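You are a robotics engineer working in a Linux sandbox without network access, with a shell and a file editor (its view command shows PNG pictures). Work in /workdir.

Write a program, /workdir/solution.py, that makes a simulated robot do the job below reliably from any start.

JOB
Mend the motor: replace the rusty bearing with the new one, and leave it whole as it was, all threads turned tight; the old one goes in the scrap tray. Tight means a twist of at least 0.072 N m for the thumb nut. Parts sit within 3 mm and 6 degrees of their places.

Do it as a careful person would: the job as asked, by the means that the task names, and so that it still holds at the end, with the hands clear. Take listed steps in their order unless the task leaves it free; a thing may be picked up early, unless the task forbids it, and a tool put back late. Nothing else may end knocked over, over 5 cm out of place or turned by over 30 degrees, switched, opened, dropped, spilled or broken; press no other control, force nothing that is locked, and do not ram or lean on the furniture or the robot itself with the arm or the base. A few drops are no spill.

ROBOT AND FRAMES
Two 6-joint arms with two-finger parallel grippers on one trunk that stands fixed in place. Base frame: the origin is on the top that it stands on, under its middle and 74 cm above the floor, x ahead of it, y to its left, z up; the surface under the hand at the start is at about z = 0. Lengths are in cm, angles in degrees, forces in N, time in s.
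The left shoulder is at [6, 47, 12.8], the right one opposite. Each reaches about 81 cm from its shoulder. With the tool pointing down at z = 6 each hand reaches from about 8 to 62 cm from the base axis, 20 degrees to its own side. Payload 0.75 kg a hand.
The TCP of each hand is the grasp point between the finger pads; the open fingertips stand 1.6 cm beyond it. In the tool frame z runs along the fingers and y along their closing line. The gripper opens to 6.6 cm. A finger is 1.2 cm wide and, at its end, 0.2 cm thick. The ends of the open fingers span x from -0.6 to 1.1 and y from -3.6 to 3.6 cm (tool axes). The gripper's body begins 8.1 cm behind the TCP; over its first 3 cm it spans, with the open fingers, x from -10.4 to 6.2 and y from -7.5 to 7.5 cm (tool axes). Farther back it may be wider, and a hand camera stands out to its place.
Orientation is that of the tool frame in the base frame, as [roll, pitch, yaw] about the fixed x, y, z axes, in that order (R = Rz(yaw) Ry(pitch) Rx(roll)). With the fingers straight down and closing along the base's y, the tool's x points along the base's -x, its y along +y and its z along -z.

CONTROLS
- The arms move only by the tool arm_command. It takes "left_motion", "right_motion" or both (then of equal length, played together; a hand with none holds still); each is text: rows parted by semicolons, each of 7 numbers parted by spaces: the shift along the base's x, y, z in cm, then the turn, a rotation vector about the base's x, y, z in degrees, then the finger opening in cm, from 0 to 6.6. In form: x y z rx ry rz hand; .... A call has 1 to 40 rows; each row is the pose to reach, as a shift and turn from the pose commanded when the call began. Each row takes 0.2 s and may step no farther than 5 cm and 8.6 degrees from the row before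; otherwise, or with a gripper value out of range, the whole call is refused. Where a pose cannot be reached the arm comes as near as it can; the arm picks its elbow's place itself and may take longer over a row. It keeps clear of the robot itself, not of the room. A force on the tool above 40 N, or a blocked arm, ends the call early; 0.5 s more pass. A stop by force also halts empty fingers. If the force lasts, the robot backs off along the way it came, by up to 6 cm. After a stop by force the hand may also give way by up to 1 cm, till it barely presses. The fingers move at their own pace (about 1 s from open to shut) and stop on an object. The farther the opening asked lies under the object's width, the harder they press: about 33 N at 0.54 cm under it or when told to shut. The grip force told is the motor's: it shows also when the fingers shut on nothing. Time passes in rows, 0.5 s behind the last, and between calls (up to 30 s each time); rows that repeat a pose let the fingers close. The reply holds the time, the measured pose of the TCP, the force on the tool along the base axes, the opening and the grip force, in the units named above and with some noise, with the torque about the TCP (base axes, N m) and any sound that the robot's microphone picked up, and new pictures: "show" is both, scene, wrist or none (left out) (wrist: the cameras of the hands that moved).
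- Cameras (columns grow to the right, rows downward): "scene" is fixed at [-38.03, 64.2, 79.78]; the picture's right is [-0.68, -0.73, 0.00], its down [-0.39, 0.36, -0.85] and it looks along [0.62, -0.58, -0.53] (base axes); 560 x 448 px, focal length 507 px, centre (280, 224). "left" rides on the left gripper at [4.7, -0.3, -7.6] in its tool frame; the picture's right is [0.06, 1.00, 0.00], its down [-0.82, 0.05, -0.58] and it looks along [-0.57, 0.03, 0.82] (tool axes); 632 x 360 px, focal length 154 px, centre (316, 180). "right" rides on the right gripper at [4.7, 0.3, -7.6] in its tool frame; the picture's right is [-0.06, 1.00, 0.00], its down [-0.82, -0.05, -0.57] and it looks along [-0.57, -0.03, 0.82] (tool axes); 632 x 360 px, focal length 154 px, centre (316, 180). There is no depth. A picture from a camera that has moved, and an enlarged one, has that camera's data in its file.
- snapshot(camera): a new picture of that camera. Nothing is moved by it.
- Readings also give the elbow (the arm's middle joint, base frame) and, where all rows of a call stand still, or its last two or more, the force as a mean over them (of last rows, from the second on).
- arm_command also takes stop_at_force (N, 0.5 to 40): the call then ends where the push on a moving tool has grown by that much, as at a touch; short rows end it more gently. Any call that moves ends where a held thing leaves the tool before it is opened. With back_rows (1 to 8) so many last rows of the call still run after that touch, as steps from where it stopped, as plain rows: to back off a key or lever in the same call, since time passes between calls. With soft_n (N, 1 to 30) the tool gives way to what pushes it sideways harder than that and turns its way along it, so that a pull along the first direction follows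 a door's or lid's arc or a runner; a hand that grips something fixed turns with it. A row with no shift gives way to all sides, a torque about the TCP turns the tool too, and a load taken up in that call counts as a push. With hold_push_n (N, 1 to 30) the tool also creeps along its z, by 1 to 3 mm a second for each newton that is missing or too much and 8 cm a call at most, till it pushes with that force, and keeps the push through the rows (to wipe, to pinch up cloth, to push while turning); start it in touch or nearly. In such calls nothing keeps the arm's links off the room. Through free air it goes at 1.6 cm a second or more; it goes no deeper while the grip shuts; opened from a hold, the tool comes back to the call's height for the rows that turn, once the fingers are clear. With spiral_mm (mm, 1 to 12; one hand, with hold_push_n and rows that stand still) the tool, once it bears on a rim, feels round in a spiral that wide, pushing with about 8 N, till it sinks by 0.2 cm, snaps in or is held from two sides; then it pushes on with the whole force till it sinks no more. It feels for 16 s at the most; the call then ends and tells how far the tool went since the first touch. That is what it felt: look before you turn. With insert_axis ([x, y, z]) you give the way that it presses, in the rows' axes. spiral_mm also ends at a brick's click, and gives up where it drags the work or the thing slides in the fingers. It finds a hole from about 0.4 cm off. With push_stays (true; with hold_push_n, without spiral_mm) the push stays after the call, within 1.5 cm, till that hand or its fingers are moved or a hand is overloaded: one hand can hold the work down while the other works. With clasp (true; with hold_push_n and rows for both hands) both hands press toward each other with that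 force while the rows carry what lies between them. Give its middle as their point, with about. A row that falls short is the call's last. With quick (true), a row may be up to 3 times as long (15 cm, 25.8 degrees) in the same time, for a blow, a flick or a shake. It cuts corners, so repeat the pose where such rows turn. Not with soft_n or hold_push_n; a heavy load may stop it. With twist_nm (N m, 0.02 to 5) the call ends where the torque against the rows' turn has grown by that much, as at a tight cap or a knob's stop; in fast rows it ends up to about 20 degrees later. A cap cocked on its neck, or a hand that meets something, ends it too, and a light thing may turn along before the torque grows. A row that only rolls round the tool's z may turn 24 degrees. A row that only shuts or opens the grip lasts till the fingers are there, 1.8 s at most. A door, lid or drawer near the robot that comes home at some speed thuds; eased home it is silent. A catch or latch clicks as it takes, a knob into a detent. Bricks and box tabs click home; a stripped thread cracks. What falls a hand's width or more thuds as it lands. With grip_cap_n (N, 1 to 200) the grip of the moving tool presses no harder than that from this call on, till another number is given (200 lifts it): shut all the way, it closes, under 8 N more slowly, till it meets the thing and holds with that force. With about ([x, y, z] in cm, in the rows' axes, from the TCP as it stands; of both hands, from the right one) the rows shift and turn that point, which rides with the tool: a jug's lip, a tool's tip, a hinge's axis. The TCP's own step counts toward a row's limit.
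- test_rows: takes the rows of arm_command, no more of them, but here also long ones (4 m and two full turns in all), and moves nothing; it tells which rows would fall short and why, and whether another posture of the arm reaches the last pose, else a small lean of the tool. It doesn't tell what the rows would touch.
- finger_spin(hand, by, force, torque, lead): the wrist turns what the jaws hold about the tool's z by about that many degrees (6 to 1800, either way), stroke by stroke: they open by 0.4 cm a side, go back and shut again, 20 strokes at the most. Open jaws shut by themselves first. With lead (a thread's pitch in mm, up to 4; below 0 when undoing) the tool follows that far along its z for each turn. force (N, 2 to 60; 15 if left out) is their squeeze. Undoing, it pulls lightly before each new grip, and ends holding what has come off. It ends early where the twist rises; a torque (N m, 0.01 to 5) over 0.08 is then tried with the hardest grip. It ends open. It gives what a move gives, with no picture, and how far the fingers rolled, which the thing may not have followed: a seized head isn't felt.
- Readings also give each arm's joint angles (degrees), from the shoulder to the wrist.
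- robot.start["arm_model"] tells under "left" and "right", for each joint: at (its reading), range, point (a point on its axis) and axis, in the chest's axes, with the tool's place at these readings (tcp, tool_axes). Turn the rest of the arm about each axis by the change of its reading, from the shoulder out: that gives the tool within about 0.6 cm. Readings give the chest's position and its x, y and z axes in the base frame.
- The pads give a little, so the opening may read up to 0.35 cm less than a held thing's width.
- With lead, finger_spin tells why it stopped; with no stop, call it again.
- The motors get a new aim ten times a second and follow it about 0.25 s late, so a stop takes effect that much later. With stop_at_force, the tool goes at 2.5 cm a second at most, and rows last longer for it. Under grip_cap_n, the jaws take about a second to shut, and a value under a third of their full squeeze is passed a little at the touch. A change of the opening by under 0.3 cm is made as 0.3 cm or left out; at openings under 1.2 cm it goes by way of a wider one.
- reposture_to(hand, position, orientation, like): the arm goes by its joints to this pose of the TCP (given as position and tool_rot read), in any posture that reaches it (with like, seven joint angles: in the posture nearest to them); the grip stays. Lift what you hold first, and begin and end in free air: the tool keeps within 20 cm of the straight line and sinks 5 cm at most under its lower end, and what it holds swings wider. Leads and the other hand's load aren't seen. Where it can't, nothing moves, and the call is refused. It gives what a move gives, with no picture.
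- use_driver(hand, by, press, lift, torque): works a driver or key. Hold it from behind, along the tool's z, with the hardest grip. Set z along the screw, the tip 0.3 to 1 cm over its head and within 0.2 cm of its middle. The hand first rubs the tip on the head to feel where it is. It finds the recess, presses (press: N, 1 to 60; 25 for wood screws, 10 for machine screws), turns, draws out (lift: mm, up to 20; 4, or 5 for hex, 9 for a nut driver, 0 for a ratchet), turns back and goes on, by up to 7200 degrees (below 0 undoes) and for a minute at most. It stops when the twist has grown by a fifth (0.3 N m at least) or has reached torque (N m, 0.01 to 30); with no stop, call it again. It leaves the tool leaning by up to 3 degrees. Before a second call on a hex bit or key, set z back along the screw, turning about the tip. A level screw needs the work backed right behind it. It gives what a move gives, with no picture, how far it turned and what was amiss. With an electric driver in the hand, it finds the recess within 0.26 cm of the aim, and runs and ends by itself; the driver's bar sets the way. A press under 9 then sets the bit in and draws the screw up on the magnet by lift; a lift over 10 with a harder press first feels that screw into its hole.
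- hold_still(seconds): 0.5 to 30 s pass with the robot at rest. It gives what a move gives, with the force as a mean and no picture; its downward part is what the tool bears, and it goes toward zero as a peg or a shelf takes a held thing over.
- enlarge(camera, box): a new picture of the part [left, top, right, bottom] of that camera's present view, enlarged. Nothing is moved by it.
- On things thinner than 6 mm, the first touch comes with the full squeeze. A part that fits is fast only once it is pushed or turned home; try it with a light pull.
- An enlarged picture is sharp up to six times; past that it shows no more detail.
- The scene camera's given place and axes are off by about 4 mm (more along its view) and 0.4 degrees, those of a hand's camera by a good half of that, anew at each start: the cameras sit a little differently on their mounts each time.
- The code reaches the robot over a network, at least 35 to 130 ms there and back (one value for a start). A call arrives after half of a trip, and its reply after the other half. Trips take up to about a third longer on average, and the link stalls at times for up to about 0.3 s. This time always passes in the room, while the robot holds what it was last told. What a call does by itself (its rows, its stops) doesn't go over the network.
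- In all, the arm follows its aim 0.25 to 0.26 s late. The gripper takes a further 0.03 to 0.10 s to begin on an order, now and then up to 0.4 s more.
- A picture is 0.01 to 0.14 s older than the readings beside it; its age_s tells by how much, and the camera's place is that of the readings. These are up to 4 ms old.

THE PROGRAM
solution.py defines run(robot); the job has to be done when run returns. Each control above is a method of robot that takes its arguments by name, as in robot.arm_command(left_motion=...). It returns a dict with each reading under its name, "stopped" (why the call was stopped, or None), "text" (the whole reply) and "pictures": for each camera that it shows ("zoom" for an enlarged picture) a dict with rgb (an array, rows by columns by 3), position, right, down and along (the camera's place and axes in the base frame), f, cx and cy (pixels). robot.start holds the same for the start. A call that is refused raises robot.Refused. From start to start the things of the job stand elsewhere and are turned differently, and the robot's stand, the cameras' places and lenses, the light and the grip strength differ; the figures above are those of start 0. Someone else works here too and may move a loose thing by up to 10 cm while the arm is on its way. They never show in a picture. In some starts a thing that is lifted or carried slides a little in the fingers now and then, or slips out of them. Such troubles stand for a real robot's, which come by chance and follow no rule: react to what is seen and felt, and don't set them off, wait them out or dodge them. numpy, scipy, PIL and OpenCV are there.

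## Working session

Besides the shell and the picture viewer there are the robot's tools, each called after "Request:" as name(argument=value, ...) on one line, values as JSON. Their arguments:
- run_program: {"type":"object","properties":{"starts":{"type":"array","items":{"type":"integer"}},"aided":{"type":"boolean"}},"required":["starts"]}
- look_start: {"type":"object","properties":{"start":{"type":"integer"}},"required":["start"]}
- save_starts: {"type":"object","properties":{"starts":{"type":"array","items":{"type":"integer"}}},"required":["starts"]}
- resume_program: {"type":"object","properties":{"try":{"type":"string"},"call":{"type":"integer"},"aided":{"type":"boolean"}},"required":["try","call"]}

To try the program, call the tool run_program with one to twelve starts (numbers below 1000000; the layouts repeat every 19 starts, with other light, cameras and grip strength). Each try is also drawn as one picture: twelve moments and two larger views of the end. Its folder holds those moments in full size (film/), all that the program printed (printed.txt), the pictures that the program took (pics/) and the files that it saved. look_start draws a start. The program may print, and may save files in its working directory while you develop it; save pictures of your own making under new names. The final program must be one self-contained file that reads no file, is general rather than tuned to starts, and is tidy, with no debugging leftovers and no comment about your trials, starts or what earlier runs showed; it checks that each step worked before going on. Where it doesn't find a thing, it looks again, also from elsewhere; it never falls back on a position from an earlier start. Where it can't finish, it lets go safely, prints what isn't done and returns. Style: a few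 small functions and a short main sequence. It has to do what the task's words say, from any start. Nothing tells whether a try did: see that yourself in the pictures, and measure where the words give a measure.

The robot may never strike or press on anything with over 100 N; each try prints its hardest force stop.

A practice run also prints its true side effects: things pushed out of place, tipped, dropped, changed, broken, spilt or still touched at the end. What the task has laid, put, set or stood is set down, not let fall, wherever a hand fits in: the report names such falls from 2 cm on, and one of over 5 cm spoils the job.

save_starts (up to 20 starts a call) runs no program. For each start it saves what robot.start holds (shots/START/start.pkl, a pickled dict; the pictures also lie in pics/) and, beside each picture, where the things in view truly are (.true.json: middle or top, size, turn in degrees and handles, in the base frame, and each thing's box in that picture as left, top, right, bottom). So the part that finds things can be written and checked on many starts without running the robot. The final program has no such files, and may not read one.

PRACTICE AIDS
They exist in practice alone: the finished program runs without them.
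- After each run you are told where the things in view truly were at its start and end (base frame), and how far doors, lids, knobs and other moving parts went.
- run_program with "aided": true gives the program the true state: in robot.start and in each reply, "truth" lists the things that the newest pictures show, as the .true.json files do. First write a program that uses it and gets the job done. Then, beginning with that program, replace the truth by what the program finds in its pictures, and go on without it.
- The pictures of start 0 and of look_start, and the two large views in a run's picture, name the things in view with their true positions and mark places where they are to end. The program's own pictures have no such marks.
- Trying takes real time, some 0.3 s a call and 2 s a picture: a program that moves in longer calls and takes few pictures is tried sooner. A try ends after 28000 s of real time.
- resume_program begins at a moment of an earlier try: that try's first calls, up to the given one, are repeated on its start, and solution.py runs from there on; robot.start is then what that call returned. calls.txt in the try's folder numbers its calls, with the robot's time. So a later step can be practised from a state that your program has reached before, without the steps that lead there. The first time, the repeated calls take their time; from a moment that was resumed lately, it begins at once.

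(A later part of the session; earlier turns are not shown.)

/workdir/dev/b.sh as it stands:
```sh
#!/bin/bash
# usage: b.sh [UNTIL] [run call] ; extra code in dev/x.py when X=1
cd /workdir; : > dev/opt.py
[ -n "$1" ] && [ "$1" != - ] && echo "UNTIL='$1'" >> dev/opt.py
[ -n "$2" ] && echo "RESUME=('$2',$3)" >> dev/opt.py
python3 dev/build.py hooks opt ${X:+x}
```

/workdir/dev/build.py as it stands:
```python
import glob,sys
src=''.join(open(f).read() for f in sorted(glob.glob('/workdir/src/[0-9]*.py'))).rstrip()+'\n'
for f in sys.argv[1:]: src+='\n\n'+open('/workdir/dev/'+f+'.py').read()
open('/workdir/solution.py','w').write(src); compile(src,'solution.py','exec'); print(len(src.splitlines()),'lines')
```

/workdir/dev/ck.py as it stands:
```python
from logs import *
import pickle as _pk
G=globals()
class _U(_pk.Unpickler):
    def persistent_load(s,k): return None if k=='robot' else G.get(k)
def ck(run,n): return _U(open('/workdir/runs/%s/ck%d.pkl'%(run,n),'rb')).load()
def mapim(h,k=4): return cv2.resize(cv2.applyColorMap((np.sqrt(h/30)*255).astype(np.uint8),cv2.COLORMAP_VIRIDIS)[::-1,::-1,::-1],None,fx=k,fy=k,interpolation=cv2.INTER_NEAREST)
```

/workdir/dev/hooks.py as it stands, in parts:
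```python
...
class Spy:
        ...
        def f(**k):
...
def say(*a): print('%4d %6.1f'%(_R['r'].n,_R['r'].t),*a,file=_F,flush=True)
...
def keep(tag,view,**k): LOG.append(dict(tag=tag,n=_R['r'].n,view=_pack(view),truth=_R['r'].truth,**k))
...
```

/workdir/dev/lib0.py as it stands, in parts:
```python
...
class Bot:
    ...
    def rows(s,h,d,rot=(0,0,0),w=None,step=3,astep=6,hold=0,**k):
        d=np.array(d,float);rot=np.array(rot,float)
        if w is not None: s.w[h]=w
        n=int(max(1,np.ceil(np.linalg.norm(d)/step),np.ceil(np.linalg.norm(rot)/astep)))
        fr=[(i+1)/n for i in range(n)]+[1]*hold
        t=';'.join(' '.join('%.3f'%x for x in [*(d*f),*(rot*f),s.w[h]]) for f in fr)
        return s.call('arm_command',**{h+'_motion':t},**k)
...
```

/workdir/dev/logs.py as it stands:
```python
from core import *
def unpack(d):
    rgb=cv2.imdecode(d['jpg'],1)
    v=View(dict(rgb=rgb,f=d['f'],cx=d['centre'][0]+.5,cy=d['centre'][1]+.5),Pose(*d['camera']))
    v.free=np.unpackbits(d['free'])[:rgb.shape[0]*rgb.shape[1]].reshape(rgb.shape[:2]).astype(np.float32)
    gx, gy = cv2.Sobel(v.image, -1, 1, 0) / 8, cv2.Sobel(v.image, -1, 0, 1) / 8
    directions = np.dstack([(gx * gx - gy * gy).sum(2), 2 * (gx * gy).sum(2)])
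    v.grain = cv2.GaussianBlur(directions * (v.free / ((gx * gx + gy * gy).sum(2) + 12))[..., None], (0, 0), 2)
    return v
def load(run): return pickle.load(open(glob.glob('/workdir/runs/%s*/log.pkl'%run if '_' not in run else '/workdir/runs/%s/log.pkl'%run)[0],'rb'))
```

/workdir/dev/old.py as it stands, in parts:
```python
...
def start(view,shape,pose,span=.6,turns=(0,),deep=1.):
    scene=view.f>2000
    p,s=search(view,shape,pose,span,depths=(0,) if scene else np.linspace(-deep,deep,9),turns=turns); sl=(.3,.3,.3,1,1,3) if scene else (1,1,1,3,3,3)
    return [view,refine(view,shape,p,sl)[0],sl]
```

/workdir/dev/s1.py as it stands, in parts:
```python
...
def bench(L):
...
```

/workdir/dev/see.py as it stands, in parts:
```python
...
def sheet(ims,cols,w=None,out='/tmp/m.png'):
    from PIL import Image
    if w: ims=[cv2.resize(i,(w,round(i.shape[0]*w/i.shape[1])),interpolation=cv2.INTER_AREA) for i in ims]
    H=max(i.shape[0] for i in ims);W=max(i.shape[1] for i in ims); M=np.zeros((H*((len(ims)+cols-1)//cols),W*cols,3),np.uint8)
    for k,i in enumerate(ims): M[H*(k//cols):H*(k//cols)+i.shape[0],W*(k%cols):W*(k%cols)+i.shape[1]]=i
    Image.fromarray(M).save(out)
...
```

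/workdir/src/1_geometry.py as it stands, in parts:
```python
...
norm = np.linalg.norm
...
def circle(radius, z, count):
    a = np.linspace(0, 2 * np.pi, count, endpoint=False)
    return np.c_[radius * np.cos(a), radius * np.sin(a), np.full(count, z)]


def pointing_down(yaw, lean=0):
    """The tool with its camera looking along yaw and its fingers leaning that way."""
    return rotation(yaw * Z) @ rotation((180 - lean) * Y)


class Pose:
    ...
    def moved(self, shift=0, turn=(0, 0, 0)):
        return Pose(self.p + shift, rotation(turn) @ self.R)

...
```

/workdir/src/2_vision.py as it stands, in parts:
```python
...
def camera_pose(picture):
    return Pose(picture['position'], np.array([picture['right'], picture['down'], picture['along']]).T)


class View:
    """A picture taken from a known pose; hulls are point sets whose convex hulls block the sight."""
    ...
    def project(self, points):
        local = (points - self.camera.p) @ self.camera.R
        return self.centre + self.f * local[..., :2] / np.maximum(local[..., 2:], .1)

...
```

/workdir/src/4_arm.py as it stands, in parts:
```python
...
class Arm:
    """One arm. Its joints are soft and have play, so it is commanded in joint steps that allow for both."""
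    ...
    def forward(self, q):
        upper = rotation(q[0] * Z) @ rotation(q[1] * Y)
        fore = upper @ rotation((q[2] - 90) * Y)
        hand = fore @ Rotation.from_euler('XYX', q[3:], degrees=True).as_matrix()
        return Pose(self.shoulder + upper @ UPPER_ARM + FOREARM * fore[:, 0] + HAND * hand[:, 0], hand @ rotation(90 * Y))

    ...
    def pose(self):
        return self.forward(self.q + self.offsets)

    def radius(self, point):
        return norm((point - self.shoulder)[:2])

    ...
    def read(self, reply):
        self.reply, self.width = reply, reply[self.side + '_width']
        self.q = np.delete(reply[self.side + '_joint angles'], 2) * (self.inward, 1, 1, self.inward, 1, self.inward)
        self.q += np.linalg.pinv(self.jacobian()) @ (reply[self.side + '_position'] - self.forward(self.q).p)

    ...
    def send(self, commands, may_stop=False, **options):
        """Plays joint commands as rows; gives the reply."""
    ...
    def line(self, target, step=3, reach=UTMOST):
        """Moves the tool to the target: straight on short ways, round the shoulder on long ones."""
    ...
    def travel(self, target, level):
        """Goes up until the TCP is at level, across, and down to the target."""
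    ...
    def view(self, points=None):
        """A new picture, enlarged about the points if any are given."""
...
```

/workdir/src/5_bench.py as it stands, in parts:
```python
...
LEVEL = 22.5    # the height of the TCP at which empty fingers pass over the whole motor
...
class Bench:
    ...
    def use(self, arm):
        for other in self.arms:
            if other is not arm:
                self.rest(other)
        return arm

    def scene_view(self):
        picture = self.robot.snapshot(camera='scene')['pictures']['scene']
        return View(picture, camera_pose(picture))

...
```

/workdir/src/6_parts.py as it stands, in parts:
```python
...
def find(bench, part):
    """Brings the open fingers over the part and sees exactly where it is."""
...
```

View /tmp/m.png

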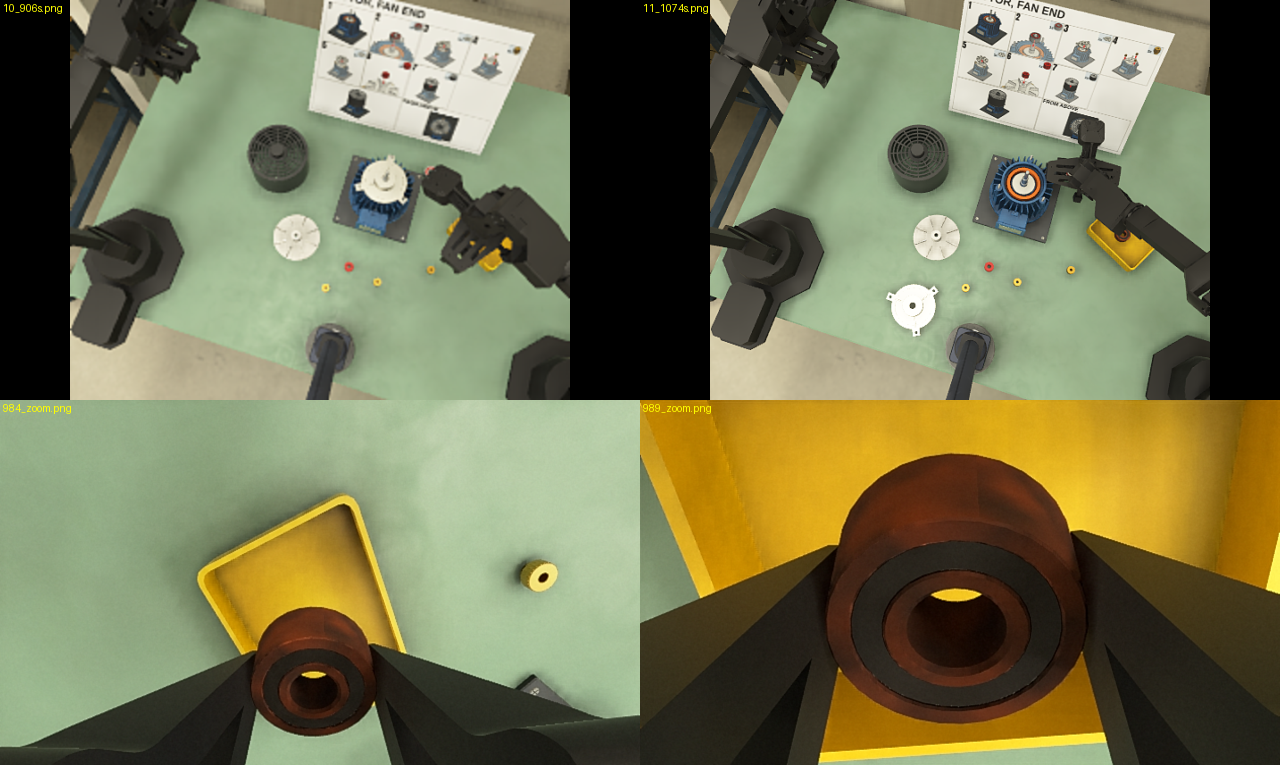

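```bash
cd /workdir/dev; cat >> logs.py <<'E'
def trace(run): return pickle.load(open('/workdir/runs/%s/trace.pkl'%run,'rb'))
def mkarm(side):
    a=Arm.__new__(Arm); a.side=side; a.inward=-1 if side=='left' else 1; a.shoulder=np.array([6,-47*a.inward,12.8]); a.offsets=np.zeros(6); return a
E
python3 - <<'E'
from ck import *
b,S,_,_=ck('033_start0',934)
for t in trace('033_start0'):
    if 934<t['n']<946:
        a=b.arms[t['side']=='right']; print(t['n'],t['side'],t['rows'],a.forward(t['q1']+a.offsets).p,t['q1'])
st=pickle.load(open('/workdir/shots/0/start.pkl','rb')); print(st['arm_model']['right']['range'])
# dead bands
for run in ('033_start0','033_start6','033_start7'):
  T=trace(run)
  for side in ('left','right'):
    a=mkarm(side); rows=[]
    for t in T:
        if t['side']==side and not t['opt'] and not t['stopped'] and t['by'][0]=='follow' and t['opening']>0 and t['rows']<=3:
            rows.append([a.radius(a.forward(t['q1']).p),*(t['q1']-t['q0'])[:5],*(t['c1']-t['q1'])[:5]])
    R=np.array(rows)
    for lo,hi in ((25,45),(45,53),(53,60)):
        r=R[(R[:,0]>lo)&(R[:,0]<=hi)]
        if len(r)<15: continue
        s=''
        for j in range(5):
            for sg in (-1,1):
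                m=sg*r[:,1+j]>.15; s+=' %5.2f(%.2f)'%(np.median(r[m,6+j]),r[m,6+j].std()) if m.sum()>2 else '     -      '
            s+=' |'
        print(run[-2:],side[0],lo,s)
E
```

```text
935 left 5 [25.63 -0.75 28.16] [-67.87  24.74  45.68  -2.39  93.16   0.2 ]
936 left 8 [17.48 19.01 28.89] [-68.04 -13.16  92.81  -2.16  94.68   0.1 ]
937 left 12 [35.12 41.62 30.9 ] [-10.67 -10.6   86.21  -2.38 103.2   -0.7 ]
938 left 1 [35.5  41.87 30.94] [ -9.99 -10.    85.53  -2.49 103.22  -0.2 ]
939 right 17 [  4.92 -17.67  22.78] [ 91.91 -12.82 104.27  -2.09  91.3   -3.3 ]
940 right 6 [  4.99 -17.23   5.46] [ 91.58  -0.77 126.57  -1.81  58.06  -4.  ]
942 right 7 [  5.31 -23.42  21.76] [ 91.65 -16.65 110.42  -2.26  99.57  -3.6 ]
944 right 6 [  6.47 -22.62   6.16] [ 88.51 -11.83 137.2   -1.79  57.52  -6.7 ]
[[-175.0, 175.0], [-104.0, 70.0], [0.0, 0.0], [2.0, 178.0], [-175.0, 175.0], [-105.0, 126.0], [-175.0, 175.0]]
t0 l 25  -0.15(0.18)  0.24(0.18) | -1.56(0.27)  0.01(0.43) | -0.96(0.36)  0.21(0.48) | -0.09(0.13)  0.12(0.14) | -0.48(0.29)  0.30(0.37) |
t0 l 45  -0.14(0.07)  0.16(0.09) | -2.63(0.23) -0.31(0.39) | -0.70(0.32) -0.06(0.29) | -0.06(0.03)  0.03(0.07) | -0.07(0.26)  0.12(0.26) |
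t0 r 25  -0.08(0.14)  0.16(0.14) | -1.83(0.45)  0.00(0.26) | -0.85(0.38) -0.04(0.22) | -0.08(0.15)  0.00(0.13) | -0.27(0.21)  0.24(0.29) |
t0 r 45  -0.11(0.04)     -       | -2.52(0.16) -0.37(0.28) | -0.63(0.60) -0.09(0.33) | -0.04(0.09)  0.11(0.09) | -0.09(0.30)  0.17(0.48) |
t6 l 25  -0.03(0.13)  0.24(0.21) | -1.36(0.42) -0.08(0.32) | -0.83(0.55) -0.61(0.87) | -0.17(0.14)  0.01(0.05) | -0.63(0.39)  0.42(0.27) |
t6 l 45  -0.09(0.11)  0.09(0.08) | -2.34(0.50) -0.37(0.53) | -1.01(0.57) -0.02(0.47) | -0.07(0.14) -0.04(0.10) |  0.11(0.46)  0.40(0.33) |
t6 l 53  -0.23(0.09)  0.03(0.06) | -2.68(0.27) -0.44(0.97) | -0.74(0.43) -0.13(0.46) |  0.02(0.07) -0.00(0.09) | -0.24(0.32) -0.04(0.32) |
t6 r 25   0.08(0.26) -0.13(0.19) | -1.61(0.38) -0.08(0.10) | -0.82(0.34)  0.22(0.39) | -0.04(0.10)     -       | -0.17(0.16)  0.24(0.22) |
t6 r 45  -0.01(0.13)  0.13(0.09) | -2.26(0.21)  0.25(0.82) | -0.78(0.44) -0.30(0.45) | -0.08(0.27) -0.00(0.23) |  0.04(0.29)  0.22(0.24) |
t6 r 53  -0.15(0.11)  0.15(0.07) | -2.32(0.79) -0.41(0.76) | -0.56(0.90) -0.61(0.85) | -0.01(0.12)  0.04(0.13) |  0.20(0.52)  0.08(0.54) |
t7 l 25  -0.05(0.16)  0.22(0.13) | -1.74(0.32) -0.10(0.38) | -0.74(0.29) -0.05(0.18) | -0.08(0.10)  0.00(0.13) | -0.11(0.18)  0.12(0.32) |
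t7 l 45  -0.06(0.05)  0.20(0.21) | -2.48(0.17) -0.27(0.55) | -0.45(0.39)  0.01(0.35) | -0.03(0.12)  0.00(0.14) | -0.18(0.26)  0.09(0.32) |
t7 r 25  -0.34(0.16)     -       | -1.69(0.11)  0.01(0.29) | -0.98(0.44)  0.12(0.04) |     -        0.09(0.17) | -0.08(0.13)  0.23(0.27) |
t7 r 45  -0.10(0.09)  0.11(0.03) | -2.40(0.14) -0.29(0.20) | -0.54(0.38)  0.09(0.33) | -0.05(0.10)  0.07(0.11) | -0.20(0.26)  0.13(0.38) |
```

```bash
cd /workdir/dev; python3 - <<'E'
from logs import *
np.set_printoptions(formatter={'float':lambda x:'%5.2f'%x})
def show(run,a,b):
  for t in trace(run):
    if a<=t['n']<=b and t['by'][0]!='fingers':
        print(t['n'],(t['by'][1] if t['by'][0]=='follow' else t['by'][0])[:4],'q2 %5.1f'%t['q1'][2],'dc',(t['c1']-t['c0'])[[0,1,2,4]],'dq',(t['q1']-t['q0'])[[0,1,2,4]],'e',(t['c1']-t['q1'])[[0,1,2,4]])
show('033_start6',254,296); print(); show('033_start0',865,886)
E
```

```text
254 line q2  30.8 dc [-0.48  8.86 -14.80 13.14] dq [-0.13  8.07 -13.26 12.25] e [-0.18 -0.39 -0.95  0.48]
255 line q2  29.4 dc [-0.15  0.79 -1.20  0.69] dq [-0.18  0.89 -1.44  0.85] e [-0.15 -0.49 -0.71  0.31]
256 line q2  29.2 dc [ 0.14 -1.98  0.58 -0.36] dq [ 0.04  0.10 -0.18  0.22] e [-0.05 -2.58  0.05 -0.27]
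257 line q2  30.1 dc [-0.02 -0.21  0.42 -0.39] dq [-0.05 -0.18  0.91 -0.60] e [-0.03 -2.60 -0.43 -0.06]
258 cent q2  30.6 dc [ 0.18 -0.00  0.00 -0.08] dq [ 0.03 -0.28  0.49 -0.43] e [ 0.12 -2.32 -0.92  0.29]
259 cent q2  30.6 dc [ 0.06 -0.00 -0.00  0.00] dq [-0.01  0.00  0.01  0.01] e [ 0.18 -2.32 -0.93  0.28]
260 cent q2  30.6 dc [ 0.07  0.00  0.00  0.00] dq [ 0.00  0.00  0.00  0.00] e [ 0.25 -2.32 -0.93  0.28]
261 cent q2  30.8 dc [ 0.07  0.00  0.00  0.00] dq [ 0.10 -0.05  0.21 -0.05] e [ 0.22 -2.27 -1.14  0.32]
262 cent q2  31.1 dc [-0.00 -0.00 -0.00 -0.12] dq [ 0.03 -0.07  0.28 -0.25] e [ 0.19 -2.20 -1.42  0.45]
263 cent q2  30.6 dc [-0.13 -0.00  0.00 -0.08] dq [-0.02 -0.04 -0.49  0.18] e [ 0.08 -2.16 -0.93  0.20]
265 line q2  29.5 dc [-0.22  2.91  0.64 -0.44] dq [-0.06  1.95 -1.33  0.88] e [-0.10 -1.09  0.82 -0.95]
266 line q2  31.8 dc [-0.06 -2.79  1.97 -1.32] dq [ 0.00 -0.95  2.30 -1.67] e [-0.15 -2.94  0.48 -0.61]
267 line q2  31.1 dc [-0.06  1.00 -0.67  0.55] dq [-0.11 -0.37 -0.69  0.79] e [-0.11 -1.56  0.50 -0.85]
268 line q2  32.6 dc [ 0.21  1.31  0.70 -0.64] dq [ 0.01  0.12  1.46 -1.36] e [ 0.09 -0.38 -0.26 -0.13]
269 cent q2  31.5 dc [ 0.10  0.00  0.00  0.29] dq [ 0.02  0.69 -1.07  0.94] e [ 0.18 -1.07  0.81 -0.78]
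270 cent q2  31.3 dc [ 0.05  0.00  0.00  0.00] dq [-0.00  0.11 -0.19  0.10] e [ 0.23 -1.18  1.01 -0.88]
271 cent q2  31.5 dc [ 0.05  0.00  0.00  0.00] dq [ 0.00  0.07  0.19 -0.10] e [ 0.27 -1.25  0.82 -0.78]
272 cent q2  31.5 dc [ 0.05 -0.00  0.00  0.00] dq [ 0.00  0.00  0.00  0.00] e [ 0.32 -1.25  0.82 -0.78]
273 cent q2  31.9 dc [ 0.05  0.00  0.00  0.00] dq [ 0.02 -0.22  0.43 -0.35] e [ 0.35 -1.03  0.39 -0.44]
274 cent q2  32.8 dc [ 0.04  0.00  0.00 -0.00] dq [ 0.00 -0.46  0.89 -0.64] e [ 0.39 -0.57 -0.50  0.21]
275 cent q2  32.4 dc [ 0.04  0.00 -0.00  0.00] dq [ 0.30  0.10 -0.41  0.59] e [ 0.14 -0.67 -0.09 -0.38]
276 cent q2  32.5 dc [-0.41  0.00  0.00 -0.43] dq [-0.13  0.08  0.06 -0.43] e [-0.14 -0.75 -0.15 -0.38]
278 line q2  31.7 dc [-0.18  0.11 -1.77  1.25] dq [-0.16  0.13 -0.82  0.62] e [-0.16 -0.73 -1.18  0.29]
279 line q2  30.7 dc [-0.02 -0.68 -0.61  0.43] dq [ 0.00 -0.04 -1.03  0.72] e [-0.19 -1.37 -0.75  0.00]
280 line q2  31.6 dc [-0.03  0.59  0.76 -0.48] dq [-0.03  0.08  0.90 -0.69] e [-0.18 -0.86 -0.89  0.21]
281 line q2  31.4 dc [ 0.02 -1.85 -0.81  0.61] dq [-0.04 -0.39 -0.20  0.40] e [-0.12 -2.32 -1.50  0.42]
282 cent q2  30.9 dc [ 0.00 -0.00 -0.00 -0.37] dq [-0.05 -0.58 -0.49  0.17] e [-0.07 -1.74 -1.01 -0.11]
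283 cent q2  30.9 dc [ 0.11 -0.00  0.00 -0.07] dq [-0.01 -0.00 -0.00  0.00] e [ 0.06 -1.74 -1.01 -0.18]
284 cent q2  30.1 dc [ 0.16 -0.00  0.00 -0.07] dq [ 0.06 -0.03 -0.78  0.08] e [ 0.16 -1.71 -0.23 -0.32]
285 cent q2  31.3 dc [ 0.02  0.00  0.00  0.48] dq [-0.03  0.08  1.18 -0.41] e [ 0.21 -1.79 -1.41  0.57]
286 cent q2  31.1 dc [ 0.05  0.00  0.00  0.00] dq [ 0.05  0.05 -0.17  0.10] e [ 0.20 -1.84 -1.24  0.47]
287 roll q2  31.1 dc [ 0.00  0.00  0.00  0.00] dq [ 0.09 -0.07  0.00  0.15] e [ 0.12 -1.77 -1.24  0.31]
288 line q2  31.5 dc [-0.26  2.76 -0.01 -0.28] dq [-0.06  0.45  0.40 -0.54] e [-0.09  0.54 -1.65  0.57]
289 line q2  30.9 dc [-0.00  0.43 -0.41  0.66] dq [-0.09  0.96 -0.60  0.83] e [ 0.00  0.01 -1.47  0.40]
290 line q2  31.5 dc [ 0.29 -2.41  0.53 -0.57] dq [ 0.03 -0.17  0.54 -0.76] e [ 0.25 -2.22 -1.48  0.59]
291 line q2  30.3 dc [ 0.05 -0.35 -0.70  0.59] dq [ 0.04 -0.07 -1.15  0.71] e [ 0.27 -2.50 -1.03  0.47]
292 cent q2  30.4 dc [ 0.00  0.00  0.00  0.20] dq [-0.01 -0.19  0.09  0.05] e [ 0.27 -2.31 -1.12  0.62]
293 cent q2  31.3 dc [-0.00  0.00 -0.00  0.10] dq [ 0.06 -0.52  0.92 -0.36] e [ 0.22 -1.79 -2.04  1.08]
294 cent q2  29.6 dc [-0.20 -0.00  0.00 -0.36] dq [-0.00 -0.20 -1.72  0.81] e [ 0.02 -1.59 -0.32 -0.08]
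295 cent q2  28.9 dc [-0.09  0.00 -0.00  0.31] dq [-0.01 -0.03 -0.67  0.56] e [-0.06 -1.56  0.34 -0.34]
296 cent q2  29.1 dc [-0.04  0.00  0.00 -0.00] dq [ 0.00  0.01  0.21 -0.20] e [-0.11 -1.58  0.14 -0.14]

865 line q2 110.8 dc [ 0.34  1.15  1.84 -2.68] dq [ 0.10  0.98  1.98 -2.62] e [ 0.20 -1.08  0.73 -0.47]
866 cent q2 110.9 dc [ 0.00 -0.00 -0.00 -0.20] dq [ 0.03  0.11  0.07 -0.13] e [ 0.17 -1.18  0.66 -0.54]
867 cent q2 110.9 dc [ 0.00  0.00  0.00 -0.23] dq [ 0.03  0.07 -0.00  0.01] e [ 0.13 -1.26  0.67 -0.78]
868 cent q2 110.9 dc [-0.22  0.00  0.00 -0.26] dq [-0.00  0.01 -0.01 -0.21] e [-0.09 -1.27  0.67 -0.83]
869 cent q2 110.9 dc [-0.08  0.00 -0.00 -0.08] dq [-0.05  0.00 -0.00 -0.00] e [-0.11 -1.27  0.68 -0.91]
871 line q2 111.4 dc [-0.02  1.93  1.14 -3.03] dq [-0.23  1.88  0.48 -2.97] e [ 0.09 -1.25  1.31 -0.94]
872 line q2 112.4 dc [ 0.41  0.04  0.66 -0.06] dq [ 0.29  0.04  0.98 -0.43] e [ 0.21 -1.24  1.00 -0.57]
873 line q2 112.4 dc [-0.28  0.01 -0.66  0.57] dq [-0.01 -0.02  0.08  0.36] e [-0.06 -1.22  0.26 -0.36]
874 line q2 112.1 dc [-0.07  0.03 -0.39  0.01] dq [ 0.01  0.01 -0.29  0.20] e [-0.14 -1.20  0.16 -0.55]
875 cent q2 112.1 dc [-0.03  0.00  0.00 -0.50] dq [-0.03 -0.02 -0.01 -0.20] e [-0.14 -1.18  0.17 -0.86]
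876 cent q2 112.0 dc [ 0.00  0.00  0.00 -0.13] dq [-0.02  0.02 -0.13 -0.03] e [-0.12 -1.20  0.30 -0.96]
877 cent q2 112.0 dc [-0.00  0.00 -0.00  0.29] dq [-0.13  0.02 -0.02 -0.12] e [ 0.00 -1.22  0.32 -0.56]
878 cent q2 112.0 dc [ 0.33  0.00  0.00  0.21] dq [ 0.08 -0.03  0.03  0.33] e [ 0.25 -1.19  0.29 -0.68]
879 cent q2 112.0 dc [ 0.08  0.00 -0.00 -0.28] dq [ 0.01 -0.00  0.00  0.00] e [ 0.32 -1.19  0.29 -0.96]
880 cent q2 112.0 dc [ 0.04  0.00  0.00 -0.09] dq [ 0.00  0.00  0.00  0.00] e [ 0.37 -1.19  0.29 -1.05]
881 cent q2 111.9 dc [ 0.04  0.00  0.00 -0.09] dq [ 0.02  0.04 -0.12  0.01] e [ 0.39 -1.22  0.41 -1.15]
883 line q2 111.9 dc [-0.17 -0.48  0.51 -0.26] dq [ 0.03 -0.03 -0.05 -0.44] e [ 0.17 -1.71  0.95 -0.99]
884 line q2 112.2 dc [-0.14  0.30  0.22  0.38] dq [-0.06  0.04  0.31 -0.10] e [ 0.09 -1.44  0.86 -0.51]
885 cent q2 112.2 dc [-0.11  0.00  0.00  0.06] dq [-0.12 -0.01  0.01  0.01] e [ 0.10 -1.44  0.85 -0.45]
886 cent q2 112.2 dc [-0.05  0.00 -0.00  0.05] dq [-0.01  0.00 -0.00 -0.00] e [ 0.07 -1.44  0.85 -0.40]
```

```bash
cd /workdir; cat > dev/x.py <<'E'
def undo(bench,nut):
    find(bench,nut); arm=nut.arm; r=bench.robot
    np.set_printoptions(formatter={'float':lambda x:'%6.2f'%x})
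    arm.line((nut.pose@nut.grip).moved(1.5*Z)@Pose(R=np.eye(3)))
    def rep(tag): say(tag,np.array(arm.reply['right_joint angles']),np.array(arm.reply['right_position']),np.array(arm.reply['right_tool_rot']),'e',(arm.command-arm.q)[:5])
    rep('start')
    for k in range(2): arm.read(r.hold_still(seconds=.5)); rep('still')
    for k in range(10):
        arm.send([arm.command+[.05,0,0,0,0,0]]); rep('j0')
        if k%3==2: arm.read(r.hold_still(seconds=.5)); rep(' still')
    for k in range(6):
        arm.send([arm.command+[0,0,0,0,0,.5]]); rep('j5')
    for k in range(6):
        arm.send([arm.command+[0,0,0,0,.1,0]]); rep('j4')
    for k in range(6):
        arm.send([arm.command+[0,0,-.25,0,0,0]]); rep('j2')
    print(r.test_rows(right_motion='0.1 0.1 0 0 0 0 3;1 1 0 0 0 0 3;2 2 0 0 0 0 3')['text'])
E
X=1 dev/b.sh 'undo 0' 033_start6 245; ls runs/033_start6/ck*
```

```text
1218 lines
runs/033_start6/ck143.pkl
runs/033_start6/ck195.pkl
runs/033_start6/ck241.pkl
runs/033_start6/ck245.pkl
runs/033_start6/ck502.pkl
runs/033_start6/ck669.pkl
runs/033_start6/ck838.pkl
runs/033_start6/ck85.pkl
runs/033_start6/ck883.pkl
runs/033_start6/ck946.pkl
```

Request:
resume_program(try="033_start6", call=245)

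```text
start 6: the program ran to its end; ended at 295 s after 43 calls; force stops 0; side effects: none; picture: runs/034_start6/film.png
truly, at the start (base frame, cm): new bearing middle [44.2, -11.0, 0.8], turned -172.0 degrees; fan wheel middle [35.0, -1.0, 14.8], turned -90.0 degrees; fan cowl middle [35.0, -1.0, 14.3], turned -90.0 degrees; scrap tray top [33.0, -25.4, 0.4], turned 60.0 degrees; scrap tray middle [33.0, -25.4, 1.4], turned 60.0 degrees; leaflet middle [61.5, 0.2, 13.3], turned -89.0 degrees
truly, at the end (base frame, cm): new bearing middle [44.2, -11.0, 0.8], turned -172.0 degrees; end shield middle [35.7, -1.0, 12.1], turned -90.0 degrees; fan wheel middle [20.8, 14.1, 1.1], turned -98.0 degrees; thumb nut middle [40.4, -1.0, 12.5], turned -90.0 degrees; thumb nut middle [32.3, 3.7, 12.5], turned -90.0 degrees; thumb nut middle [32.3, -5.7, 12.5], turned -90.0 degrees; fan collar middle [17.7, 1.0, 0.6], turned -107.0 degrees; fan cowl middle [35.9, 22.9, 5.1], turned -71.0 degrees; rusty bearing middle [35.0, -1.0, 12.2], turned -90.0 degrees; scrap tray top [33.0, -25.4, 0.4], turned 60.0 degrees; leaflet middle [61.5, 0.2, 13.3], turned -89.0 degrees; scrap tray middle [33.0, -25.4, 1.4], turned 60.0 degrees
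right hand would fall short: row 2, 3 (row 2: the arm is stretched; short by 0.6 cm and 0.0 degrees; no clear posture reaches the last pose from here; it does with the tool turned by [30.0, 3.0, 3.0] degrees about the base axes)
finished undo 0 288 294.9
[]
```

```bash
cd /workdir; cut -c6-200 runs/034_start6/log.txt | sed 's/  */ /g'
```

```text
 0.0 ===== undo 0
 266.9 look thumb nut r 2 [40.2 -1.11 11.65] tilt [-1. -0.7] yaw -0.0 0.66/1.00 rel [ 1.57 -0.17 5.54] w3.00 
 268.2 start [ 53.40 47.10 0.00 31.50 0.60 95.60 -0.20] [ 40.08 -0.74 14.93] [179.40 5.90 -126.30] e [ 0.16 -0.52 -0.83 -0.14 0.36]
 269.2 still [ 53.40 47.10 0.00 31.50 0.60 95.60 -0.20] [ 40.08 -0.74 14.93] [179.40 5.90 -126.30] e [ 0.16 -0.52 -0.83 -0.14 0.36]
 270.3 still [ 53.40 47.10 0.00 31.50 0.60 95.60 -0.20] [ 40.08 -0.74 14.93] [179.40 5.90 -126.30] e [ 0.16 -0.52 -0.83 -0.14 0.36]
 271.0 j0 [ 53.50 47.10 0.00 31.50 0.60 95.60 -0.30] [ 40.06 -0.73 14.93] [179.50 5.90 -126.20] e [ 0.18 -0.52 -0.83 -0.12 0.35]
 271.8 j0 [ 53.50 47.10 0.00 31.50 0.60 95.60 -0.30] [ 40.06 -0.73 14.93] [179.50 5.90 -126.20] e [ 0.23 -0.52 -0.83 -0.12 0.35]
 272.6 j0 [ 53.50 47.20 0.00 31.70 0.60 95.50 -0.30] [ 39.99 -0.67 14.77] [179.50 5.70 -126.10] e [ 0.20 -0.59 -1.00 -0.14 0.48]
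 273.6 still [ 53.50 47.20 0.00 31.70 0.60 95.50 -0.30] [ 39.99 -0.67 14.77] [179.50 5.70 -126.10] e [ 0.20 -0.59 -1.00 -0.14 0.48]
 274.4 j0 [ 53.60 47.20 0.00 31.70 0.50 95.50 -0.30] [ 39.94 -0.62 14.77] [179.50 5.70 -126.00] e [ 0.14 -0.60 -0.98 -0.05 0.50]
 275.1 j0 [ 53.60 47.20 0.00 31.70 0.50 95.50 -0.30] [ 39.93 -0.61 14.79] [179.50 5.70 -126.00] e [ 0.18 -0.59 -0.97 -0.05 0.50]
 275.9 j0 [ 53.60 47.10 0.00 31.70 0.50 95.60 -0.50] [ 39.89 -0.67 14.78] [179.60 5.60 -125.80] e [ 0.23 -0.55 -1.05 -0.05 0.35]
 276.9 still [ 53.60 47.10 0.00 31.70 0.50 95.60 -0.50] [ 39.89 -0.68 14.78] [179.60 5.60 -125.80] e [ 0.24 -0.55 -1.06 -0.05 0.33]
 277.7 j0 [ 53.70 47.20 0.00 31.20 0.50 95.90 -0.50] [ 39.85 -0.57 15.00] [179.60 5.80 -125.70] e [ 0.19 -0.63 -0.49 -0.05 0.11]
 278.4 j0 [ 53.90 47.30 0.00 31.60 0.50 95.60 -0.50] [ 39.75 -0.52 14.69] [179.60 5.60 -125.60] e [ 0.12 -0.71 -0.92 -0.02 0.36]
 279.2 j0 [ 53.90 47.20 0.00 31.70 0.50 95.60 -0.50] [ 39.71 -0.50 14.68] [179.60 5.50 -125.60] e [ 0.13 -0.67 -1.01 -0.03 0.41]
 280.3 still [ 53.90 47.20 0.00 31.70 0.50 95.60 -0.50] [ 39.71 -0.50 14.68] [179.60 5.50 -125.60] e [ 0.13 -0.67 -1.01 -0.03 0.41]
 281.0 j0 [ 54.00 47.20 0.00 31.40 0.50 95.80 -0.50] [ 39.67 -0.49 14.86] [179.60 5.60 -125.50] e [ 0.14 -0.64 -0.73 -0.01 0.16]
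 281.8 j5 [ 54.00 47.20 0.00 31.40 0.50 95.80 -0.50] [ 39.67 -0.49 14.86] [179.60 5.60 -125.50] e [ 0.14 -0.64 -0.73 -0.01 0.16]
 282.6 j5 [ 54.00 47.30 0.00 31.90 0.50 95.30 0.20] [ 39.67 -0.45 14.51] [179.50 5.50 -126.20] e [ 0.12 -0.72 -1.25 -0.02 0.62]
 283.4 j5 [ 53.90 47.30 0.00 32.00 0.50 95.50 0.50] [ 39.62 -0.49 14.51] [179.40 5.30 -126.60] e [ 0.11 -0.69 -1.30 -0.06 0.48]
 284.1 j5 [ 54.00 47.60 0.00 30.10 0.50 96.60 1.00] [ 39.66 -0.43 15.13] [179.40 5.70 -127.10] e [ 0.10 -1.04 0.56 -0.03 -0.65]
 284.9 j5 [ 54.00 47.70 0.00 30.40 0.40 96.10 1.60] [ 39.73 -0.36 14.85] [179.40 5.70 -127.60] e [ 0.08 -1.16 0.24 0.07 -0.16]
 285.6 j5 [ 54.00 47.70 0.00 30.00 0.40 96.60 2.10] [ 39.65 -0.39 15.13] [179.40 5.70 -128.10] e [ 0.04 -1.11 0.67 0.05 -0.66]
 286.4 j4 [ 54.00 47.70 0.00 30.00 0.60 96.60 2.20] [ 39.60 -0.35 15.13] [179.10 5.70 -128.20] e [ 0.04 -1.11 0.68 -0.15 -0.55]
 287.3 j4 [ 54.00 47.70 0.00 30.40 0.60 96.40 2.30] [ 39.57 -0.37 14.90] [179.20 5.50 -128.30] e [ 0.03 -1.12 0.26 -0.15 -0.26]
 288.0 j4 [ 54.10 47.70 0.00 30.40 0.50 96.40 2.30] [ 39.56 -0.36 14.90] [179.20 5.50 -128.30] e [ -0.02 -1.12 0.26 -0.03 -0.16]
 288.8 j4 [ 54.10 47.70 0.00 30.40 0.50 96.40 2.30] [ 39.56 -0.36 14.90] [179.20 5.50 -128.30] e [ -0.02 -1.12 0.26 -0.03 -0.06]
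 289.6 j4 [ 54.10 47.10 0.00 31.60 0.50 95.50 2.30] [ 39.56 -0.37 14.90] [179.20 5.80 -128.30] e [ -0.02 -0.49 -0.94 -0.03 0.92]
 290.3 j4 [ 54.10 47.10 0.00 31.40 0.40 96.40 2.30] [ 39.45 -0.61 14.99] [179.40 5.20 -128.30] e [ -0.00 -0.49 -0.73 0.07 0.13]
 291.1 j2 [ 54.10 47.10 0.00 31.00 0.40 96.70 2.30] [ 39.42 -0.60 15.10] [179.40 5.20 -128.20] e [ -0.03 -0.57 -0.61 0.06 -0.16]
 291.9 j2 [ 54.10 47.20 0.00 30.40 0.40 96.90 2.30] [ 39.47 -0.56 15.33] [179.40 5.40 -128.20] e [ -0.01 -0.65 -0.28 0.07 -0.40]
 292.6 j2 [ 54.10 47.50 0.00 30.20 0.50 96.90 2.30] [ 39.51 -0.45 15.23] [179.30 5.50 -128.20] e [ -0.01 -0.91 -0.24 -0.03 -0.30]
 293.4 j2 [ 54.10 47.50 0.00 30.00 0.50 96.90 2.30] [ 39.53 -0.41 15.36] [179.30 5.70 -128.20] e [ -0.02 -0.89 -0.28 -0.03 -0.31]
 294.1 j2 [ 54.10 47.40 0.00 30.00 0.50 96.80 2.30] [ 39.54 -0.40 15.40] [179.30 5.80 -128.20] e [ -0.01 -0.83 -0.57 -0.03 -0.23]
 294.9 j2 [ 54.10 47.40 0.00 29.40 0.50 97.00 2.30] [ 39.59 -0.31 15.73] [179.20 6.30 -128.20] e [ -0.03 -0.85 -0.18 -0.03 -0.37]
```

```bash
cd /workdir/dev; python3 - <<'E'
from logs import *
np.set_printoptions(formatter={'float':lambda x:'%5.2f'%x})
for run in ('033_start6','033_start0','033_start7'):
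  out={}
  for t in trace(run):
    if t['by'][0]=='roll' and t['opening']==0:
        a=mkarm(t['side']); p0,p1=a.forward(t['q0']).p,a.forward(t['q1']).p
        out.setdefault((t['side'],round(t['q0'][0]/4)),[]).append((t['q0'][2],p1[2]-p0[2],norm((p1-p0)[:2])))
  for k,v in out.items():
    v=np.array(v); print(run[-2:],k,'q2 %.0f'%v[:,0].mean(),'dz',v[:,1],'dxy',v[:,2].max().round(2))
# jitter of centre calls
R=[]
for run in ('033_start6','033_start0','033_start7'):
  for t in trace(run):
    if t['by'][1]=='centre': R.append([t['q0'][2],*(t['q1']-t['q0']),*(t['c1']-t['c0'])])
R=np.array(R)
for lo,hi in ((20,35),(35,45),(45,55),(55,70),(70,90),(90,150)):
    r=R[(R[:,0]>lo)&(R[:,0]<=hi)]; print(lo,len(r),'sd shoulder, elbow',r[:,2].std().round(2),r[:,3].std().round(2))
E
```

```text
t6 ('right', 13) q2 31 dz [ 0.16 -0.02  0.15  0.01  0.04  0.16  0.63 -0.32  0.54] dxy 1.48
t6 ('left', -15) q2 62 dz [ 0.03  0.07  0.08  0.09  0.02  0.09  0.08  0.21  0.01] dxy 0.23
t6 ('right', 14) q2 69 dz [ 0.04  0.02  0.05  0.06  0.07  0.05  0.07  0.00  0.04] dxy 0.11
t0 ('right', 15) q2 52 dz [ 0.08  0.04  0.07  0.03  0.04  0.08  0.03  0.04 -0.00] dxy 0.11
t0 ('left', -17) q2 78 dz [ 0.05  0.07  0.06  0.06  0.09  0.01  0.05 -0.01  0.00] dxy 0.17
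t0 ('right', 17) q2 81 dz [ 0.05  0.04  0.07  0.05  0.09  0.05  0.11 -0.00  0.01] dxy 0.12
t7 ('left', -16) q2 72 dz [ 0.05  0.04 -0.01  0.03] dxy 0.19
t7 ('left', -17) q2 72 dz [ 0.06  0.05  0.04  0.08  0.20] dxy 0.1
t7 ('left', -18) q2 94 dz [ 0.01  0.09 -0.00  0.04  0.03  0.08  0.04  0.03  0.14] dxy 0.17
t7 ('right', 19) q2 72 dz [ 0.07  0.05  0.07  0.08  0.04  0.08  0.04 -0.02 -0.00] dxy 0.14
20 94 sd shoulder, elbow 0.22 0.57
35 0 sd shoulder, elbow nan nan
45 64 sd shoulder, elbow 0.08 0.17
55 240 sd shoulder, elbow 0.08 0.13
70 225 sd shoulder, elbow 0.09 0.11
90 177 sd shoulder, elbow 0.08 0.07
numpy/_core/_methods.py:222: RuntimeWarning: Degrees of freedom <= 0 for slice
  ret = _var(a, axis=axis, dtype=dtype, out=out, ddof=ddof,
numpy/_core/_methods.py:180: RuntimeWarning: invalid value encountered in divide
  arrmean = um.true_divide(arrmean, div, out=arrmean,
numpy/_core/_methods.py:214: RuntimeWarning: invalid value encountered in scalar divide
  ret = ret.dtype.type(ret / rcount)
```

```bash
cd /workdir; cat > dev/x.py <<'E'
def put_on(bench,part):
    arm=part.arm; r=bench.robot; bench.use(arm)
    for k,(yaw,lean) in enumerate(((45,0),(135,0),(90,40))):
        arm.travel(Pose((25,-22,22),pointing_down(yaw,lean)),LEVEL)
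        v=bench.scene_view(); u=v.project(arm.pose([0,0,-8])); 
        p=r.enlarge(camera='scene',box=[int(u[0]-90),int(u[1]-72),int(u[0]+90),int(u[1]+72)])['pictures']['zoom']
        keep('hand',View(p,camera_pose(p)),tool=(arm.pose.p,arm.pose.R))
    o=bench.arms[0]; o.travel(Pose((28,8,14+12),pointing_down(-90,65)),30)
    for k,(yaw,lean) in enumerate(((0,0),(90,0),(160,0))):
        arm.travel(Pose((28,-18,22),pointing_down(yaw,lean)),LEVEL)
        keep('hand',o.view(arm.pose(np.vstack([circle(11,2,8),circle(11,-22,8)]))),tool=(arm.pose.p,arm.pose.R))
E
X=1 dev/b.sh 'on new' 033_start6 946
```

```text
1212 lines
```

Request:
resume_program(try="033_start6", call=946)

```text
start 6: the program ran to its end; ended at 1034 s after 26 calls; force stops 0; side effects: none; picture: runs/035_start6/film.png
truly, at the start (base frame, cm): new bearing middle [44.2, -11.0, 0.8], turned -172.0 degrees; fan wheel middle [35.0, -1.0, 14.8], turned -90.0 degrees; fan cowl middle [35.0, -1.0, 14.3], turned -90.0 degrees; scrap tray top [33.0, -25.4, 0.4], turned 60.0 degrees; scrap tray middle [33.0, -25.4, 1.4], turned 60.0 degrees; leaflet middle [61.5, 0.2, 13.3], turned -89.0 degrees
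truly, at the end (base frame, cm): new bearing middle [44.2, -11.0, 0.8], turned -172.0 degrees; end shield middle [5.3, 13.6, 1.5], turned -125.0 degrees; fan wheel middle [20.8, 14.1, 1.1], turned -98.0 degrees; thumb nut middle [16.2, -5.7, 0.9], turned -81.0 degrees; thumb nut middle [11.7, 4.5, 0.9], turned -113.0 degrees; thumb nut middle [22.1, -16.1, 0.9], turned -102.0 degrees; fan collar middle [17.7, 1.0, 0.6], turned -107.0 degrees; fan cowl middle [35.9, 22.9, 5.1], turned -71.0 degrees; rusty bearing middle [33.3, -25.2, 1.2], turned -89.0 degrees; scrap tray top [33.1, -25.4, 0.4], turned 60.0 degrees; scrap tray middle [33.1, -25.4, 1.4], turned 60.0 degrees; leaflet middle [61.5, 0.2, 13.3], turned -89.0 degrees
GAVE UP in on new 579 is not a number from 0 to 560
['972 579 is not a number from 0 to 560']
```

```bash
cd /workdir/dev; python3 - <<'E'
from logs import *
ims=[]
for e in load('035_start6'):
    v=unpack(e['view']); T=Pose(*e['tool']); im=(255*(v.rgb/255.)**.55).astype(np.uint8).copy()
    for z,c in ((-8.1,(255,255,0)),):
        P=v.project(T([(-10.4,-7.5,z),(6.2,-7.5,z),(6.2,7.5,z),(-10.4,7.5,z)])); cv2.polylines(im,[P.astype(np.int32)],True,c,1)
    for p in [(x,0,-8.1) for x in range(-10,7,2)]+[(0,y,-8.1) for y in range(-6,7,2)]+[(0,0,z) for z in range(0,-22,-2)]:
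        cv2.circle(im,tuple(v.project(T(p)).astype(int).tolist()),2,(0,255,255),-1)
    ims.append(im)
sheet([ims[k] for k in (0,3,1,4,2,5)],2,600)
E
```

```text
Traceback (most recent call last):
  File "<stdin>", line 10, in <module>
IndexError: list index out of range
```

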